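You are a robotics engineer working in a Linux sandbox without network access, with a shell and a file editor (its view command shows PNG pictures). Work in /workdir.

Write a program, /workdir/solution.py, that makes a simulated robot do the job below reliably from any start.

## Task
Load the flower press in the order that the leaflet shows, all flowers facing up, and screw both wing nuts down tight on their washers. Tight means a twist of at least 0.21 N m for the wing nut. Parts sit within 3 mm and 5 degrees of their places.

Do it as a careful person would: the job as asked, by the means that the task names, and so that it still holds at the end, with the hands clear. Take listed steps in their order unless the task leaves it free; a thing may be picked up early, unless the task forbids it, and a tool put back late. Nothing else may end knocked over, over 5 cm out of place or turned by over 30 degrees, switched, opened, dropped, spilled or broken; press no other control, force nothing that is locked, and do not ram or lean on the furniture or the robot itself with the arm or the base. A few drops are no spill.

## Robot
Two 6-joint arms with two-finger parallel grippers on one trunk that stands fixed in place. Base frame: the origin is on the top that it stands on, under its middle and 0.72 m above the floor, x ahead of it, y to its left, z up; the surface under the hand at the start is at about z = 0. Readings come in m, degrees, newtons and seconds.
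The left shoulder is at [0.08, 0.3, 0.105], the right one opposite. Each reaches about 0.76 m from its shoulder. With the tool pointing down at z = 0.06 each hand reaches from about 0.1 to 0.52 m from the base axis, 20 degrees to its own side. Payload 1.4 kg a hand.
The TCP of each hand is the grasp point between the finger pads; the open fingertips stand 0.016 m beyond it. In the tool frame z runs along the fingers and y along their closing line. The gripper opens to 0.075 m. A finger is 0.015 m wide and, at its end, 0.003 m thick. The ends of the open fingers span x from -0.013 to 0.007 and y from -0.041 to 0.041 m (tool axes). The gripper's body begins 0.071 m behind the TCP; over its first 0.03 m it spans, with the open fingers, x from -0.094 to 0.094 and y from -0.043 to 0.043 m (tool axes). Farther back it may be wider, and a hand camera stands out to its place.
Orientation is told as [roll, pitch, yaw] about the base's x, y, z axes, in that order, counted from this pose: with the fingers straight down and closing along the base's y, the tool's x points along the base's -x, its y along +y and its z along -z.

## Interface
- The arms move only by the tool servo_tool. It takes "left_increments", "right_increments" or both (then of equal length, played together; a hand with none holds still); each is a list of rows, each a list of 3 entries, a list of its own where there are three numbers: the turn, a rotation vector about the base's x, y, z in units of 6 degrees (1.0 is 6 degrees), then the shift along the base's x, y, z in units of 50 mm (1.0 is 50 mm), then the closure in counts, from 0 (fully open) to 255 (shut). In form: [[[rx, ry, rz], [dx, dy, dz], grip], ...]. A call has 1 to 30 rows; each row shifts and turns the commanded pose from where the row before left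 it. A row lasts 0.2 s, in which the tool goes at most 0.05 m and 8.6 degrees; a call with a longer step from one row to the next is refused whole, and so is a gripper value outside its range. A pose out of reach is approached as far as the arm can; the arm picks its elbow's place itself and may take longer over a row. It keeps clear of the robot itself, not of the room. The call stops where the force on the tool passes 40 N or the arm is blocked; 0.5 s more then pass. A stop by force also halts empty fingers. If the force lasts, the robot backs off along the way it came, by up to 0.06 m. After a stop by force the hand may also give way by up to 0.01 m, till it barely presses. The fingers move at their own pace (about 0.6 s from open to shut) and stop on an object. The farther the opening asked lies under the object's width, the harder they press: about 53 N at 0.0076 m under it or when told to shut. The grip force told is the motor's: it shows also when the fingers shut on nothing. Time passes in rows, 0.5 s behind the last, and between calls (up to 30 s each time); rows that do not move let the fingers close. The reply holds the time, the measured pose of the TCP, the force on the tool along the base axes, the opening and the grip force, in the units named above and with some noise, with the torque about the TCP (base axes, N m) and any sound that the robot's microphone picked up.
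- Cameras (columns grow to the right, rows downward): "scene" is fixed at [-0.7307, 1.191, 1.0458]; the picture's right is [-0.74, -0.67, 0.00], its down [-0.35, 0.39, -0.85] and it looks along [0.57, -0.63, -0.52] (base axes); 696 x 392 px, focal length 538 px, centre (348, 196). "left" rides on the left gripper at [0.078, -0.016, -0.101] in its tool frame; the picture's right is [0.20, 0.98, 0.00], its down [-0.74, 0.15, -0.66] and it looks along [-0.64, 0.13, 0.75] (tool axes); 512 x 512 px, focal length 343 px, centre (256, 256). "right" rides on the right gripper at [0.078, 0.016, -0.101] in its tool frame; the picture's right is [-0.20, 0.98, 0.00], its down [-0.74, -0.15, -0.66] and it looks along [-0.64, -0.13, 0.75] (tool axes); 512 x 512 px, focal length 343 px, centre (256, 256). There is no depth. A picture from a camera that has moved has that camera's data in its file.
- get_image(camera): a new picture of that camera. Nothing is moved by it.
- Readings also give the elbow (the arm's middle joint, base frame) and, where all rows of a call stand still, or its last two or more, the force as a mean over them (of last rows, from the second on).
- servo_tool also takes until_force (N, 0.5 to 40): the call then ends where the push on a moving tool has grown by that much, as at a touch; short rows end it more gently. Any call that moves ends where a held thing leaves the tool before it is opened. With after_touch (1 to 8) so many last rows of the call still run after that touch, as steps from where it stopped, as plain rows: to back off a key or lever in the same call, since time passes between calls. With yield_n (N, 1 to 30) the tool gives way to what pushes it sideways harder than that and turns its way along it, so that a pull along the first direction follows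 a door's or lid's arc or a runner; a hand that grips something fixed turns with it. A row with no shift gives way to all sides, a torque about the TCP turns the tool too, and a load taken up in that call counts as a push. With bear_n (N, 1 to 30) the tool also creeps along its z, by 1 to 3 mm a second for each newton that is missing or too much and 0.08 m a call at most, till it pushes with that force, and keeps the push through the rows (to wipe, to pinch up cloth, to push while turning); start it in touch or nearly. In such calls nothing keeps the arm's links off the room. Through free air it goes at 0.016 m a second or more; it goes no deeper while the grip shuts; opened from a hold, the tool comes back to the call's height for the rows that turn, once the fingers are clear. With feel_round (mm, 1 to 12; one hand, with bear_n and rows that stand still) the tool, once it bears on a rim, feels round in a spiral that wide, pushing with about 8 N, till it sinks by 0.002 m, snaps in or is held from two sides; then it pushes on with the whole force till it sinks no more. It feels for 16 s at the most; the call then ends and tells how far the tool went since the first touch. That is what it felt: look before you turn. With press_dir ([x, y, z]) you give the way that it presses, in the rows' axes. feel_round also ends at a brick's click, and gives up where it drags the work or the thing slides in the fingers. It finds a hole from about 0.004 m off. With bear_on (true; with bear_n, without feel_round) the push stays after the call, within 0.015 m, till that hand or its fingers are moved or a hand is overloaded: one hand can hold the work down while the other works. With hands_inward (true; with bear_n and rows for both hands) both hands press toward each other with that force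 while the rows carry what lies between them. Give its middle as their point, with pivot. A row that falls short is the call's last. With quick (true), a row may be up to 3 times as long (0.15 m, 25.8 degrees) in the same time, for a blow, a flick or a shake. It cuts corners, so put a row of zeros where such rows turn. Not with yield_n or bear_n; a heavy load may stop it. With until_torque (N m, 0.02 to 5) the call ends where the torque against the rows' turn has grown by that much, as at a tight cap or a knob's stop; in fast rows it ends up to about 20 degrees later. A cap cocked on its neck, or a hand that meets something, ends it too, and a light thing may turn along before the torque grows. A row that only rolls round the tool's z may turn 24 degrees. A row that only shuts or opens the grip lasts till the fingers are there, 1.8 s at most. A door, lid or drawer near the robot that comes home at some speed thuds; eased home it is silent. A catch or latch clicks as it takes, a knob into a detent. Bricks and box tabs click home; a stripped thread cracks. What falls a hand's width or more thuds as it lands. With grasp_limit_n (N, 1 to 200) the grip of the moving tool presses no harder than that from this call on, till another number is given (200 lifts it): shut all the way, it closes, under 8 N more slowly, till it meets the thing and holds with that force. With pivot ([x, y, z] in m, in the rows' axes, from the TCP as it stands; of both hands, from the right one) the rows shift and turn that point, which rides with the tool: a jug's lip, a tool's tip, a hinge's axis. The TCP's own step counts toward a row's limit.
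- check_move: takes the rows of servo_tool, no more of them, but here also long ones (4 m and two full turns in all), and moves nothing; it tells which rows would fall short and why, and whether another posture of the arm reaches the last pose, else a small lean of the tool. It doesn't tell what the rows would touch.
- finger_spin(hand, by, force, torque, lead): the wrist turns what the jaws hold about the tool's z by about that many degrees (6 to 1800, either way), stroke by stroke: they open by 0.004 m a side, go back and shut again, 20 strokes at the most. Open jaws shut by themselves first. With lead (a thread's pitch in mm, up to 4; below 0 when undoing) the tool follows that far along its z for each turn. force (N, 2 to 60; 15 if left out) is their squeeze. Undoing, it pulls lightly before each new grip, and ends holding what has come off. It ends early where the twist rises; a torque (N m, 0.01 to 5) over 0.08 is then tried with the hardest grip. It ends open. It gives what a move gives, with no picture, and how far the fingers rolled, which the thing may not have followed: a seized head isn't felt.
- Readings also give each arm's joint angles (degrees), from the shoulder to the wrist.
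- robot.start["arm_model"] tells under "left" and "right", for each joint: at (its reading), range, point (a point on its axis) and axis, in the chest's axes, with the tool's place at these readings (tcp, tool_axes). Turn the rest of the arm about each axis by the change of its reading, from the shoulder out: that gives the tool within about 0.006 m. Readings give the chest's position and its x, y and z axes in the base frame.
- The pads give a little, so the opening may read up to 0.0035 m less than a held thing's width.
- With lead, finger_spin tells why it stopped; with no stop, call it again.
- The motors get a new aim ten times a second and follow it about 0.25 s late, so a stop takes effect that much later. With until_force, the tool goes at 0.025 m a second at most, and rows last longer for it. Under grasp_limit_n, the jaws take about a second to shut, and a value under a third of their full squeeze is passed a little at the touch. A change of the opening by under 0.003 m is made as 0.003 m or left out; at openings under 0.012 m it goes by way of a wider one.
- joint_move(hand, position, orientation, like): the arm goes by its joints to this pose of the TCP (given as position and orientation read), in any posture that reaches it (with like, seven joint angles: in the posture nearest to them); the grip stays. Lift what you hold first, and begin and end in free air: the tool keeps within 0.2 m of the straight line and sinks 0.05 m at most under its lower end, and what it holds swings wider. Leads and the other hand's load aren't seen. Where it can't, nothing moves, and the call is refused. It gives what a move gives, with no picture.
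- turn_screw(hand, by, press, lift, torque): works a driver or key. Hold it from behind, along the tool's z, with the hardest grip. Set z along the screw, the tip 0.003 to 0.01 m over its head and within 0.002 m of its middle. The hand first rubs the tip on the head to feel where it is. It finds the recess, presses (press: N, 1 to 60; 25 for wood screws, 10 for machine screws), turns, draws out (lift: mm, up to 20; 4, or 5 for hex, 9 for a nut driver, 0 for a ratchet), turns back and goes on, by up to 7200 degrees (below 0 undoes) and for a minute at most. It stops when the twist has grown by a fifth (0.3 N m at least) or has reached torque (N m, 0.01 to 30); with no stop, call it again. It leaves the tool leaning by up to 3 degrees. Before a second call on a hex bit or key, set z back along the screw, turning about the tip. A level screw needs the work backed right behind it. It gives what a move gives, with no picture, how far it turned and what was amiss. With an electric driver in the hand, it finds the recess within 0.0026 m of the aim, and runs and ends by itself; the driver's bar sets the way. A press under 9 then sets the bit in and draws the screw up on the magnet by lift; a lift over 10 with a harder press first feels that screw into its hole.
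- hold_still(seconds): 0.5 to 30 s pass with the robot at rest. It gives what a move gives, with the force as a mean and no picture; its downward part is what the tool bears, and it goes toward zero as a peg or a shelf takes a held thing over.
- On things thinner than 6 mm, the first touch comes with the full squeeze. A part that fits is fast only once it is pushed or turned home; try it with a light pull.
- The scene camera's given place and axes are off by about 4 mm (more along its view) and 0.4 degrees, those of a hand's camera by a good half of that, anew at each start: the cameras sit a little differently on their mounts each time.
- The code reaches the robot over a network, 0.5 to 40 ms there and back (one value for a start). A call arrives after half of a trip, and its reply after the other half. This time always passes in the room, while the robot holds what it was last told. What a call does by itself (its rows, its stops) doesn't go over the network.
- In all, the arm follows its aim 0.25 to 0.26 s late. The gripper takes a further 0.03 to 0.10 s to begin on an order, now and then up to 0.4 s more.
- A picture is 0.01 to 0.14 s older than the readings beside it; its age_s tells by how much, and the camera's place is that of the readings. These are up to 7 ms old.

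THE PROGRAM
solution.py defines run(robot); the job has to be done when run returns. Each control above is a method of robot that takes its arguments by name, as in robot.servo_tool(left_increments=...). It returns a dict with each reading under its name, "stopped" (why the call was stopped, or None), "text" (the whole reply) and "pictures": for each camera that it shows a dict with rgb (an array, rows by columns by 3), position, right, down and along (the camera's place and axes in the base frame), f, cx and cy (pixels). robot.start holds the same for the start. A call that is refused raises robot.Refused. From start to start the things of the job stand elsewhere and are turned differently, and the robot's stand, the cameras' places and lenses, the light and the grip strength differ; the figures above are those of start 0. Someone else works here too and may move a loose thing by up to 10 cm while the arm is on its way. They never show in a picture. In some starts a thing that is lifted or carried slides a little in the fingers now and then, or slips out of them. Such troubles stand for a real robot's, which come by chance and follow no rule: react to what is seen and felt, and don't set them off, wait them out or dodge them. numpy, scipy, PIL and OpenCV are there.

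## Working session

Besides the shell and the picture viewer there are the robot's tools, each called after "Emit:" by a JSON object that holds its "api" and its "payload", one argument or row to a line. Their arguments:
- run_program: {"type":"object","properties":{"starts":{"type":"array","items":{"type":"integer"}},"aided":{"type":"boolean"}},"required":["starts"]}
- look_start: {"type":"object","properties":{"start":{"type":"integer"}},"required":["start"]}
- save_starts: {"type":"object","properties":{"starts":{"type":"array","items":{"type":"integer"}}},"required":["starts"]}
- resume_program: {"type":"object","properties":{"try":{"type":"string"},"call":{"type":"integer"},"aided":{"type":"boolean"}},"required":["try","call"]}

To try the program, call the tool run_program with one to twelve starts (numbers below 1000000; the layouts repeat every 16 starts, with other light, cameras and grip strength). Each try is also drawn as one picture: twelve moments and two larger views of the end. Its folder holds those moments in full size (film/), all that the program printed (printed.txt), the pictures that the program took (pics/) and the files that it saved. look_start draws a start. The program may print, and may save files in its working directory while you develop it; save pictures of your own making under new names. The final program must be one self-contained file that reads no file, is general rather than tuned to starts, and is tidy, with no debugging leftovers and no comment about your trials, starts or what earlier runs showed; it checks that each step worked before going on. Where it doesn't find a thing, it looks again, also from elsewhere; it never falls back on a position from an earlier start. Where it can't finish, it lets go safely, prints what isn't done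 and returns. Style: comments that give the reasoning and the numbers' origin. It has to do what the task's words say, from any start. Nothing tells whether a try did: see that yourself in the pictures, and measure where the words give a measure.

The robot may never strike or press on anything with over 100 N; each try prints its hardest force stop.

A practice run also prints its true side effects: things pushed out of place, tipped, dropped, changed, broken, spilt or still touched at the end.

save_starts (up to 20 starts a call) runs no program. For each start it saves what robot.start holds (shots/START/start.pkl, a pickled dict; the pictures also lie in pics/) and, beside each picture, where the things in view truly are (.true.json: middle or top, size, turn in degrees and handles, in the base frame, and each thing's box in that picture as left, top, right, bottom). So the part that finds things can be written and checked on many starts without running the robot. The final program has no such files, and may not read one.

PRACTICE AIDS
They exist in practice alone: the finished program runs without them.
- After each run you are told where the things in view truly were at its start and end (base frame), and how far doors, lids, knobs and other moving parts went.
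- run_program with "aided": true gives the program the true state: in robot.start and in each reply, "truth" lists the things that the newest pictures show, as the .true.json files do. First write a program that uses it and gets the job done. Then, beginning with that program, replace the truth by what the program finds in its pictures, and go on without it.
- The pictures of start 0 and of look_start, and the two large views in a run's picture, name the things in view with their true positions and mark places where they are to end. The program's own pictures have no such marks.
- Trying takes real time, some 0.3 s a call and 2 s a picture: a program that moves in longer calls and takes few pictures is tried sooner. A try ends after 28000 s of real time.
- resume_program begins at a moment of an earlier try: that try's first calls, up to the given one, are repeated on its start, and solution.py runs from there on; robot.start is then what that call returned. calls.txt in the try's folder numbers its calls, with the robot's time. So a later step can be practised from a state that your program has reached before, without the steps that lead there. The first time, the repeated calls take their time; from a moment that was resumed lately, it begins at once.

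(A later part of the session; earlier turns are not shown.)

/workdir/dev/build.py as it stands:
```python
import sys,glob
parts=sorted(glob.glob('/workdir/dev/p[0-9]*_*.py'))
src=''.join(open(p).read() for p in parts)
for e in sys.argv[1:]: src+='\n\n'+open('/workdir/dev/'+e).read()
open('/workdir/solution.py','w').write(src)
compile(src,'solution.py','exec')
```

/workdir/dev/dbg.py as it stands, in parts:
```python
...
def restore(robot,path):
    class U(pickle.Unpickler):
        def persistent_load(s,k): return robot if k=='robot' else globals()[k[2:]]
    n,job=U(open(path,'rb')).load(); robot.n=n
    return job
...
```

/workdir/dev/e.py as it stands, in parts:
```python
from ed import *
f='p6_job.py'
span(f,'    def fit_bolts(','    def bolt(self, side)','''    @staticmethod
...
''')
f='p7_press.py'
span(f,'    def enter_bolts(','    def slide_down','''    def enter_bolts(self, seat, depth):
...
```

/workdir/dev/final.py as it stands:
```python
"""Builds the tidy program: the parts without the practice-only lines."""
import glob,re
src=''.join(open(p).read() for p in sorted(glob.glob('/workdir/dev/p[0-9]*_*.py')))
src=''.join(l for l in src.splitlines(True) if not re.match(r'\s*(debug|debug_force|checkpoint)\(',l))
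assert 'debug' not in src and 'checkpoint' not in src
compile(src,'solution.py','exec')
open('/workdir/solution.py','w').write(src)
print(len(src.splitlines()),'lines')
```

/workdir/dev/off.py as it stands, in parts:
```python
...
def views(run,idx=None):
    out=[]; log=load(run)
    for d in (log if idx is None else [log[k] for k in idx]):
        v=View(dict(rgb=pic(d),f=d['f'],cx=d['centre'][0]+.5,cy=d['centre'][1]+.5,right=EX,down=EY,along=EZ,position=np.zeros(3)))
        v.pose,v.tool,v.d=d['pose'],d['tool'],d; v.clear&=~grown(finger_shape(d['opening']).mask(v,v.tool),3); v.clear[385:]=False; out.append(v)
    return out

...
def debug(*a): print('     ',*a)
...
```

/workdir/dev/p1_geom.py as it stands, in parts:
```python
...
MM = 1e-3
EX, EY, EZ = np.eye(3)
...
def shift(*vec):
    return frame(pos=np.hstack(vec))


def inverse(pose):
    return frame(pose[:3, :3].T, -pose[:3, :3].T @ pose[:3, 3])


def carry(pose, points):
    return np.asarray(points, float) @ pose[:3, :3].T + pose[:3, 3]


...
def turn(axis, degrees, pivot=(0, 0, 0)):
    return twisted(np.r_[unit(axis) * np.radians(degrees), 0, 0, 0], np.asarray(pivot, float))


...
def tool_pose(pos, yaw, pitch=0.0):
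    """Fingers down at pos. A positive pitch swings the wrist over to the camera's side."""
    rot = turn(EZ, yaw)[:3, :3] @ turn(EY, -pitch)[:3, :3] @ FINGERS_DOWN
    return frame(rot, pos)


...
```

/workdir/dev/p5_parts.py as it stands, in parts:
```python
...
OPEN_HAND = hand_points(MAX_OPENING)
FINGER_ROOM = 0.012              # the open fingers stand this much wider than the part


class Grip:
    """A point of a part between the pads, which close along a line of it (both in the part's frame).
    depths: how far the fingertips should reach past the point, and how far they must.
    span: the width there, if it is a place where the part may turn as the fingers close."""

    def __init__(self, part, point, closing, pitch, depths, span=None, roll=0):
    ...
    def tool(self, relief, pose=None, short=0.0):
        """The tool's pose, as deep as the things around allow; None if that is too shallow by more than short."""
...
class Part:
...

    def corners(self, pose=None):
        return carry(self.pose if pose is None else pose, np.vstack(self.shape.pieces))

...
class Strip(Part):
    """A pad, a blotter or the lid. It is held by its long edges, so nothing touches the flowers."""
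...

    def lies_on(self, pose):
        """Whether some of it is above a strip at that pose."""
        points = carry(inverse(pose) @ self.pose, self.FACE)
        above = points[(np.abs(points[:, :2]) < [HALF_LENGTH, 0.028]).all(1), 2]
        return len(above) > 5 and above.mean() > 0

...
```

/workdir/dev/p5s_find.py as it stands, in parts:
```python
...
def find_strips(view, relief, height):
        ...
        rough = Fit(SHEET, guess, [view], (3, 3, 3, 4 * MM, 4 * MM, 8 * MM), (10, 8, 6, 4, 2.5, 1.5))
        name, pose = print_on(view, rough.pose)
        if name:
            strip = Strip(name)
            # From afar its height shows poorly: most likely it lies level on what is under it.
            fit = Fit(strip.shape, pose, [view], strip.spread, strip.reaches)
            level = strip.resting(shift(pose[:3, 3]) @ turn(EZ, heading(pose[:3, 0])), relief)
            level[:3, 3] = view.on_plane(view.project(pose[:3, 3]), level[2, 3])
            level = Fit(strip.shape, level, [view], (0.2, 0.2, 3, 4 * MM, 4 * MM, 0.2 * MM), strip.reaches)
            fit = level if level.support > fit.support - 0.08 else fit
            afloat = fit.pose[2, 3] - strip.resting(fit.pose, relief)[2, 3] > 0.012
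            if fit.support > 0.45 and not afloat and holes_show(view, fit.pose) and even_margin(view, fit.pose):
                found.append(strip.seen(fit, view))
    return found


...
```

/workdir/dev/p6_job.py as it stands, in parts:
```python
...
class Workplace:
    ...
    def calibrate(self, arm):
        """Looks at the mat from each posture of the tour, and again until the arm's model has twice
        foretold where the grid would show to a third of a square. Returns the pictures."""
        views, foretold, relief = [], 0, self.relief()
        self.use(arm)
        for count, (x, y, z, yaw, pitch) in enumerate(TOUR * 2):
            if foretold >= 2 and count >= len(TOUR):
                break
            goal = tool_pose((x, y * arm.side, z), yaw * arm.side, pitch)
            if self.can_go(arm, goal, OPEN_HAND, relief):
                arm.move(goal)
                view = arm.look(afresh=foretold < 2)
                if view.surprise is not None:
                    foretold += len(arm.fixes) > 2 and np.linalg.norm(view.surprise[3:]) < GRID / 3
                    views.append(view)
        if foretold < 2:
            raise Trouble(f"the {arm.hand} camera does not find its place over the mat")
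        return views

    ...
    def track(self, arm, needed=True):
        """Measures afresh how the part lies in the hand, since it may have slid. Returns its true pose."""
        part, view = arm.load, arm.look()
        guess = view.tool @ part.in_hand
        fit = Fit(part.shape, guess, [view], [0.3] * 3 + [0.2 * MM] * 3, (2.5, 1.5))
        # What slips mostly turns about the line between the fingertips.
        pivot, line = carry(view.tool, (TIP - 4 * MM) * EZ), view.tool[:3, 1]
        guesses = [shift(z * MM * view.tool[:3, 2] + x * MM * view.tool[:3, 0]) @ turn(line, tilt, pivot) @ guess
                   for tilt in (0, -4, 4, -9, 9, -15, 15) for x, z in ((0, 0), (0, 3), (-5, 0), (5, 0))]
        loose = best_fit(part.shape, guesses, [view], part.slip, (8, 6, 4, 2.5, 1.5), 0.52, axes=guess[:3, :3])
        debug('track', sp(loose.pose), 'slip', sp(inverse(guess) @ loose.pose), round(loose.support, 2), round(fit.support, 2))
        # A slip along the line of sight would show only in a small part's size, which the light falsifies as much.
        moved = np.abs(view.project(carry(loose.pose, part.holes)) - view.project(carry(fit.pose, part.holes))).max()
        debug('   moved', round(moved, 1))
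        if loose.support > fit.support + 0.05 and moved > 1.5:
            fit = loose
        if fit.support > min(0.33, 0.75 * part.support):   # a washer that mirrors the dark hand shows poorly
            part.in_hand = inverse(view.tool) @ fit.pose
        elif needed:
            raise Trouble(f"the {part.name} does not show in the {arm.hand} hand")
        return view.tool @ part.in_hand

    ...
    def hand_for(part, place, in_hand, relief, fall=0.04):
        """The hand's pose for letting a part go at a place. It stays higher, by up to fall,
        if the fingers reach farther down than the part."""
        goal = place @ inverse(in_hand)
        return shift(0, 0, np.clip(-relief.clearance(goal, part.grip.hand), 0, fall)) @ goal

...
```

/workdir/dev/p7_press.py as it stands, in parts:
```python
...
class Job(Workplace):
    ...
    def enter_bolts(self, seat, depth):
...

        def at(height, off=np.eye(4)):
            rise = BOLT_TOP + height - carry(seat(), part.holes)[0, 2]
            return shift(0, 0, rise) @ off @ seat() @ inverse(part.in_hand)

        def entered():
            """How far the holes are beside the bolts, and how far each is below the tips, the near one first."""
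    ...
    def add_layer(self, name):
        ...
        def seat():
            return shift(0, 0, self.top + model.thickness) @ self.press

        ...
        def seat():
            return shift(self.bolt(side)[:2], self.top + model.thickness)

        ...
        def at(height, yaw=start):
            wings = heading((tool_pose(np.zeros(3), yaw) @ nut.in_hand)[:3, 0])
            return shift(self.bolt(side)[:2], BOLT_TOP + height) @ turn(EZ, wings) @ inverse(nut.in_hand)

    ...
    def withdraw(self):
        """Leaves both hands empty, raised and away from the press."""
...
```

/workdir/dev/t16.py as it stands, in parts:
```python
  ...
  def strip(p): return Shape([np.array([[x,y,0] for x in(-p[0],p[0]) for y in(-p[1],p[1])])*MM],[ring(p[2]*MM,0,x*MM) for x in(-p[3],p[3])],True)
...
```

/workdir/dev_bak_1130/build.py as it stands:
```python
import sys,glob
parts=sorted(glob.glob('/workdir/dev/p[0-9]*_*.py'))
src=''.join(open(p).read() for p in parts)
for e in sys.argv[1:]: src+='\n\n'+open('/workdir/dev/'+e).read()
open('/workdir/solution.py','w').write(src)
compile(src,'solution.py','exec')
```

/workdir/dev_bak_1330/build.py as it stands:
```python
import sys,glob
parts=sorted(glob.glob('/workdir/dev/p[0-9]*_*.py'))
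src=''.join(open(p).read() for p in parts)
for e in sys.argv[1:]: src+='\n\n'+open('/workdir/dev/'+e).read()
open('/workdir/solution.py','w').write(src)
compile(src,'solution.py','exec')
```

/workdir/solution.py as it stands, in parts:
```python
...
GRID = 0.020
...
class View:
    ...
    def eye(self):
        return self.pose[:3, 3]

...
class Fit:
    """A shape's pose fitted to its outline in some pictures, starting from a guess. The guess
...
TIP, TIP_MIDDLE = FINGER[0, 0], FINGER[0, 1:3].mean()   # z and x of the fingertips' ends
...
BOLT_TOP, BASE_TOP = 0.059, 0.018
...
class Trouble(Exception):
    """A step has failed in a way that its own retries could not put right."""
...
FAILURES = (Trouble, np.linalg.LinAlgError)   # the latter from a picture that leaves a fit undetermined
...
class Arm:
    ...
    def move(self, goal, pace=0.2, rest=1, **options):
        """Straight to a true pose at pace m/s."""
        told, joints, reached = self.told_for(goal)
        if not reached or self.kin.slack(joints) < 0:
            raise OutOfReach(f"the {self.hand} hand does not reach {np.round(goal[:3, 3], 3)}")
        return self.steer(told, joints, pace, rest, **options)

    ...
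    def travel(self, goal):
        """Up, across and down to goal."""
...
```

```bash
cd /workdir/dev; cat ed.py; grep -n "^def turn" -A8 p1_geom.py; cat > /tmp/ed1.py <<'E'
def sub(path,old,new):
    s=open(path).read(); assert s.count(old)==1,(path,old,s.count(old)); open(path,'w').write(s.replace(old,new))
sub('p5s_find.py','''            level = Fit(strip.shape, level, [view], (0.2, 0.2, 3, 4 * MM, 4 * MM, 0.2 * MM), strip.reaches)
''','''            # Sought far around, the lid's outline may snap to its shadow, so it is also sought close by.
            level = max((Fit(strip.shape, level, [view], (0.2, 0.2, 3, 4 * MM, 4 * MM, 0.2 * MM), reaches)
                         for reaches in (strip.reaches, strip.reaches[2:])), key=lambda other: other.support)
''')
sub('p6_job.py','''                if view.surprise is not None:
                    foretold += len(arm.fixes) > 2 and np.linalg.norm(view.surprise[3:]) < GRID / 3
                    views.append(view)
''','''                if view.surprise is not None:
                    foretold += len(arm.fixes) > 2 and np.linalg.norm(view.surprise[3:]) < GRID / 3
                if view.surprise is not None or foretold >= 2:   # by then a picture can do without the grid
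                    views.append(view)
''')
sub('p5_parts.py','''    def corners(self, pose=None):
''','''    def righted(self, in_hand):
        """Its pose in the hand once what it is laid on has pushed it round."""
        return in_hand

    def corners(self, pose=None):
''')
sub('p5_parts.py','''    def lies_on(self, pose):
''','''    def righted(self, in_hand):
        """A strip that has tipped in the fingers turns back as easily, so the hand need not lean far to lay it."""
        lean = lean_over(in_hand)
        return turn(EY, np.clip(lean, -20, 30) - lean, PIVOT) @ in_hand

    def lies_on(self, pose):
''')
sub('p5_parts.py','''FINGER_ROOM = 0.012              # the open fingers stand this much wider than the part
''','''FINGER_ROOM = 0.012              # the open fingers stand this much wider than the part
PIVOT = (TIP - 4 * MM) * EZ      # what slips mostly turns about the line between the fingertips, here


def lean_over(in_hand):
    """The pitch that the hand must have for a part that lies in it like this to be level."""
    return np.degrees(np.arctan2(-in_hand[0, 2], -in_hand[2, 2]))
''')
sub('p6_job.py','''        # What slips mostly turns about the line between the fingertips.
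        pivot, line = carry(view.tool, (TIP - 4 * MM) * EZ), view.tool[:3, 1]
''','''        pivot, line = carry(view.tool, PIVOT), view.tool[:3, 1]
''')
sub('p6_job.py','''        goal = place @ inverse(in_hand)
        return shift(0, 0, np.clip''','''        goal = place @ inverse(part.righted(in_hand))
        return shift(0, 0, np.clip''')
sub('p7_press.py','''        def at(height, off=np.eye(4)):
            rise =''','''        def at(height, off=np.eye(4)):
            # At -33 degrees the fingers' backs hang as low as their tips, and at 45 the camera does.
            if not -30 < lean_over(part.in_hand) < 42:
                raise Trouble(f"the {part.name} has tipped too far in the fingers")
            rise =''')
E
python3 /tmp/ed1.py; python3 final.py; python3 lint.py; awk 'length>120' ../solution.py; cp ../solution.py ../final_v5.py
cat > e27.py <<'E'
# resume at 063_start235 call 302: the purple blotter is made to tip in the fingers by pressing its near end on the stack
REAL_ENTER=Job.enter_bolts; COUNT=[0]
def enter(job,seat,depth):
    COUNT[0]+=1; arm=job.main; part=arm.load
    if COUNT[0] in (1,2):
        level=shift(0,0,BOLT_TOP+.006-job.top)@seat()@shift(0,.012,0)@inverse(part.in_hand)
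        arm.travel(shift(0,0,.006)@level); job.track(arm)
        # lean the hand about the fingertips while the far end bears on a bolt tip: the strip stays, so it turns in the fingers
        for k in range(1,(6 if COUNT[0]==1 else 9)):
            arm.move(level@turn(EY,3*k,PIVOT),.03); job.track(arm,needed=False); debug('forced',k,lean_over(part.in_hand))
            if lean_over(part.in_hand)>(44 if COUNT[0]==1 else 52): break
        arm.move(shift(0,0,.03)@arm.pose,.05)
    return REAL_ENTER(job,seat,depth)
Job.enter_bolts=enter
def run(robot):
    spy=Spy(robot); job=restore(spy,'/workdir/runs/063_start235/ck_L5.pkl')
    try: job.add_layer('purple blotter'); print('laid')
    except FAILURES as f: print('failed',f)
    job.withdraw()
E
python3 - <<'E'
exec(open('/workdir/dev/off.py').read())
for p in (15,28,45,-25):
    T=tool_pose(np.zeros(3),-90,p); ih=inverse(T)@turn(EZ,-90)
    print(p,round(lean_over(ih),1),round(lean_over(Strip('pad').righted(ih)),1), round(lean_over(inverse(T@turn(EY,3,PIVOT))@turn(EZ,-90)),1))
E
```

```text
def sub(f,a,b):
    s=open(f).read(); assert s.count(a)==1,(f,a[:60],s.count(a)); open(f,'w').write(s.replace(a,b))
def span(f,a,z,b):
    """replace from the start of a up to the start of z"""
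    s=open(f).read(); assert s.count(a)==1,(f,a[:60],s.count(a)); i=s.index(a); j=s.index(z,i+len(a)) if z else len(s); open(f,'w').write(s[:i]+b+s[j:])
67:def turn(axis, degrees, pivot=(0, 0, 0)):
68-    return twisted(np.r_[unit(axis) * np.radians(degrees), 0, 0, 0], np.asarray(pivot, float))
69-
70-
71-def twist_between(start, goal):
72-    """The twist about the origin of start that takes it to goal."""
73-    return np.r_[rotation_vector(goal[:3, :3] @ start[:3, :3].T), goal[:3, 3] - start[:3, 3]]
74-
75-
2515 lines
unused def run
unused local step let_go
15 15.0 15.0 12.0
28 28.0 28.0 25.0
45 45.0 30.0 42.0
-25 -25.0 -20.0 -28.0
```

```bash
cd /workdir/dev; sed -i 's/BOLT_TOP+.006-job.top/BOLT_TOP+.0005-job.top/; s/turn(EY,3\*k,PIVOT)/turn(EY,-3*k,PIVOT)/; s/range(1,(6 if COUNT\[0\]==1 else 9))/range(1,12)/' e27.py; python3 build.py dbg.py e27.py
```

```text
(no output)
```

Emit:
{"api": "resume_program", "payload": {
  "try": "063_start235",
  "call": 302
}}

```text
start 235: the program ran to its end; ended at 472 s after 114 calls; force stops 0; side effects: none; picture: runs/064_start235/film.png
truly, at the start (base frame, m): corrugated card pad middle [0.275, 0.195, 0.017], turned 0.0 degrees; flower blotter middle [0.275, -0.177, 0.016], turned 0.0 degrees; corrugated card pad middle [0.275, 0.277, 0.017], turned 0.0 degrees; flower blotter middle [0.275, -0.259, 0.016], turned 0.0 degrees; corrugated card pad middle [0.275, 0.359, 0.017], turned 0.0 degrees; flower blotter middle [0.275, -0.095, 0.016], turned 0.0 degrees; corrugated card pad middle [0.275, 0.441, 0.017], turned 0.0 degrees; flower press lid middle [0.275, -0.34, 0.02], turned 0.0 degrees; wing nut middle [0.08, 0.09, 0.005], turned 66.0 degrees; wing nut middle [0.109, -0.058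, 0.005], turned 147.0 degrees; flower press base middle [0.275, 0.05, 0.033], turned -90.0 degrees; project board middle [0.275, 0.05, 0.008], turned -90.0 degrees; leaflet middle [0.522, -0.033, 0.273], turned -87.0 degrees; project board middle [0.085, 0.338, -0.156], turned -90.0 degrees; filled resin mould middle [0.7, 0.33, 0.146], turned 90.0 degrees; yellow t-shirt middle [0.14, 0.64, 0.032], its own corners (two of the hem, then the upper outer ends) [[0.144, 0.561, 0.001], [0.141, 0.633, 0.001], [0.244, 0.679, 0.001], [0.065, 0.579, 0.001]], the middle of its top edge [0.165, 0.734, 0.002], 21% lying open
truly, at the end (base frame, m): corrugated card pad middle [0.276, 0.049, 0.02], turned -90.0 degrees; corrugated card pad middle [0.275, 0.05, 0.026], turned -91.0 degrees; corrugated card pad middle [0.275, 0.051, 0.032], turned -90.0 degrees; flower blotter middle [0.275, 0.05, 0.035], turned -90.0 degrees; corrugated card pad middle [0.275, 0.441, 0.017], turned 0.0 degrees; flower press lid middle [0.275, -0.34, 0.02], turned 0.0 degrees; washer middle [0.19, 0.025, 0.017], turned -90.0 degrees; washer middle [0.19, -0.025, 0.017], turned -90.0 degrees; wing nut middle [0.08, 0.09, 0.005], turned 66.0 degrees; wing nut middle [0.109, -0.058, 0.005], turned 147.0 degrees; yellow t-shirt middle [0.14, 0.64, 0.032], its own corners (two of the hem, then the upper outer ends) [[0.144, 0.561, 0.001], [0.141, 0.633, 0.001], [0.244, 0.679, 0.001], [0.065, 0.579, 0.001]], the middle of its top edge [0.165, 0.734, 0.002], 21% lying open; project board middle [0.085, 0.338, -0.156], turned -90.0 degrees; leaflet middle [0.037, -0.403, -0.187], turned -90.0 degrees; flower press base middle [0.275, 0.05, 0.033], turned -90.0 degrees; project board middle [0.275,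 0.05, 0.008], turned -90.0 degrees
Trying again: the purple blotter has tipped too far in the fingers.
Trying again: the purple blotter has tipped too far in the fingers.
laid
```

```bash
cd /workdir; cp final_v5.py solution.py; d=$(ls -d runs/064* | tail -1); echo $d; grep -E "grip |gripped|forced|entered|RECOVER|DONE|hover|placed" $d/debug.txt | cut -c1-150
```

```text
runs/064_start235
[-1 #303] grip left purple blotter True 28 0 0 [ -40.36 -145.36   27.3 ] 34 0.002
[0 #306] hover purple blotter [  -0.02    0.04   -0.03   -0.46 -145.29   17.19] 0.64 [-0.34  0.04 -0.05 -0.47 -0.01  0.02] [ 0.12  0.15 -0.24 -0.78  1
[2 #311] gripped [-0.05  0.05 -0.43  0.16  0.32 -0.12] 0.61 [   0.18 -152.03   -0.07  -31.29   -0.13   28.65]
[4 #317] forced 1 30.42387553575062
[5 #319] forced 2 33.06323202308767
[6 #321] forced 3 36.86943377624026
[7 #323] forced 4 39.16256400205416
[8 #325] forced 5 42.077353542527746
[9 #327] forced 6 45.187151973252746
[9 #328] RECOVER the purple blotter has tipped too far in the fingers
[11 #341] grip left purple blotter True 15 0 0 [-19.98 148.    28.86] 39 0.002
[12 #344] hover purple blotter [  0.34  -0.08   0.07   3.39 147.93  17.66] 0.63 [ 0.34 -0.08  0.07  3.39 -0.07 -0.34] [ 0.09  0.44  0.29 -1.88  1.79 -
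[14 #350] gripped [-0.27  0.22 -0.28  0.13  0.67 -0.22] 0.65 [  -0.08 -165.18   -0.8   -16.61   -0.05   15.73]
[16 #356] forced 1 17.088901699405675
[17 #358] forced 2 20.81141349036074
[18 #360] forced 3 22.979596077975696
[19 #362] forced 4 26.521146584498066
[20 #364] forced 5 29.229280457072313
[21 #366] forced 6 32.27394441964014
[22 #368] forced 7 35.284505495346224
[23 #370] forced 8 37.136638386104444
[24 #372] forced 9 41.53946578005051
[25 #374] forced 10 43.86350156159659
[26 #376] forced 11 46.3559304083448
[26 #377] RECOVER the purple blotter has tipped too far in the fingers
[28 #389] grip left purple blotter True 15 0 0 [-19.98 148.    28.86] 39 0.002
[29 #392] hover purple blotter [  0.24  -0.07   0.32   4.07 148.08  17.69] 0.64 [ 0.24 -0.07  0.32  4.07  0.08 -0.31] [-0.04  0.23 -0.11 -1.18  1.24 -
[31 #397] gripped [-0.29  0.3  -0.   -0.12  0.49 -0.49] 0.63 [   0.24 -165.19   -0.87  -17.16   -0.12   15.34]
[33 #405] entered [-0.57 -0.76 -0.44 -0.63] [-6.24 -0.26]
[34 #407] entered [-0.24 -0.04  0.15 -0.  ] [-5.33 -5.24]
[35 #413] placed purple blotter [ 0.    0.02  0.17 -0.29  0.07  0.04] 0.43 purple blotter [0.4  0.43]
[35 #413] DONE laying the purple blotter 465.6
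```

```bash
cd /workdir; cp -r dev dev_bak_1835; cmp solution.py final_v5.py && md5sum solution.py; grep -n -i -E "debug|checkpoint|pickle|open\(" solution.py | head; diff final_v4.py final_v5.py
```

```text
b5989f398bbca41eafd9cb09880d3deb  solution.py
1086a1087,1092
> PIVOT = (TIP - 4 * MM) * EZ      # what slips mostly turns about the line between the fingertips, here
> 
> 
> def lean_over(in_hand):
>     """The pitch that the hand must have for a part that lies in it like this to be level."""
>     return np.degrees(np.arctan2(-in_hand[0, 2], -in_hand[2, 2]))
1138a1145,1148
>     def righted(self, in_hand):
>         """Its pose in the hand once what it is laid on has pushed it round."""
>         return in_hand
> 
1177a1188,1192
>     def righted(self, in_hand):
>         """A strip that has tipped in the fingers turns back as easily, so the hand need not lean far to lay it."""
>         lean = lean_over(in_hand)
>         return turn(EY, np.clip(lean, -20, 30) - lean, PIVOT) @ in_hand
> 
1430c1445,1447
<             level = Fit(strip.shape, level, [view], (0.2, 0.2, 3, 4 * MM, 4 * MM, 0.2 * MM), strip.reaches)
---
>             # Sought far around, the lid's outline may snap to its shadow, so it is also sought close by.
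>             level = max((Fit(strip.shape, level, [view], (0.2, 0.2, 3, 4 * MM, 4 * MM, 0.2 * MM), reaches)
>                          for reaches in (strip.reaches, strip.reaches[2:])), key=lambda other: other.support)
1630a1648
>                 if view.surprise is not None or foretold >= 2:   # by then a picture can do without the grid
1838,1839c1856
<         # What slips mostly turns about the line between the fingertips.
<         pivot, line = carry(view.tool, (TIP - 4 * MM) * EZ), view.tool[:3, 1]
---
>         pivot, line = carry(view.tool, PIVOT), view.tool[:3, 1]
1862c1879
<         goal = place @ inverse(in_hand)
---
>         goal = place @ inverse(part.righted(in_hand))
2039a2057,2059
>             # At -33 degrees the fingers' backs hang as low as their tips, and at 45 the camera does.
>             if not -30 < lean_over(part.in_hand) < 42:
>                 raise Trouble(f"the {part.name} has tipped too far in the fingers")
```

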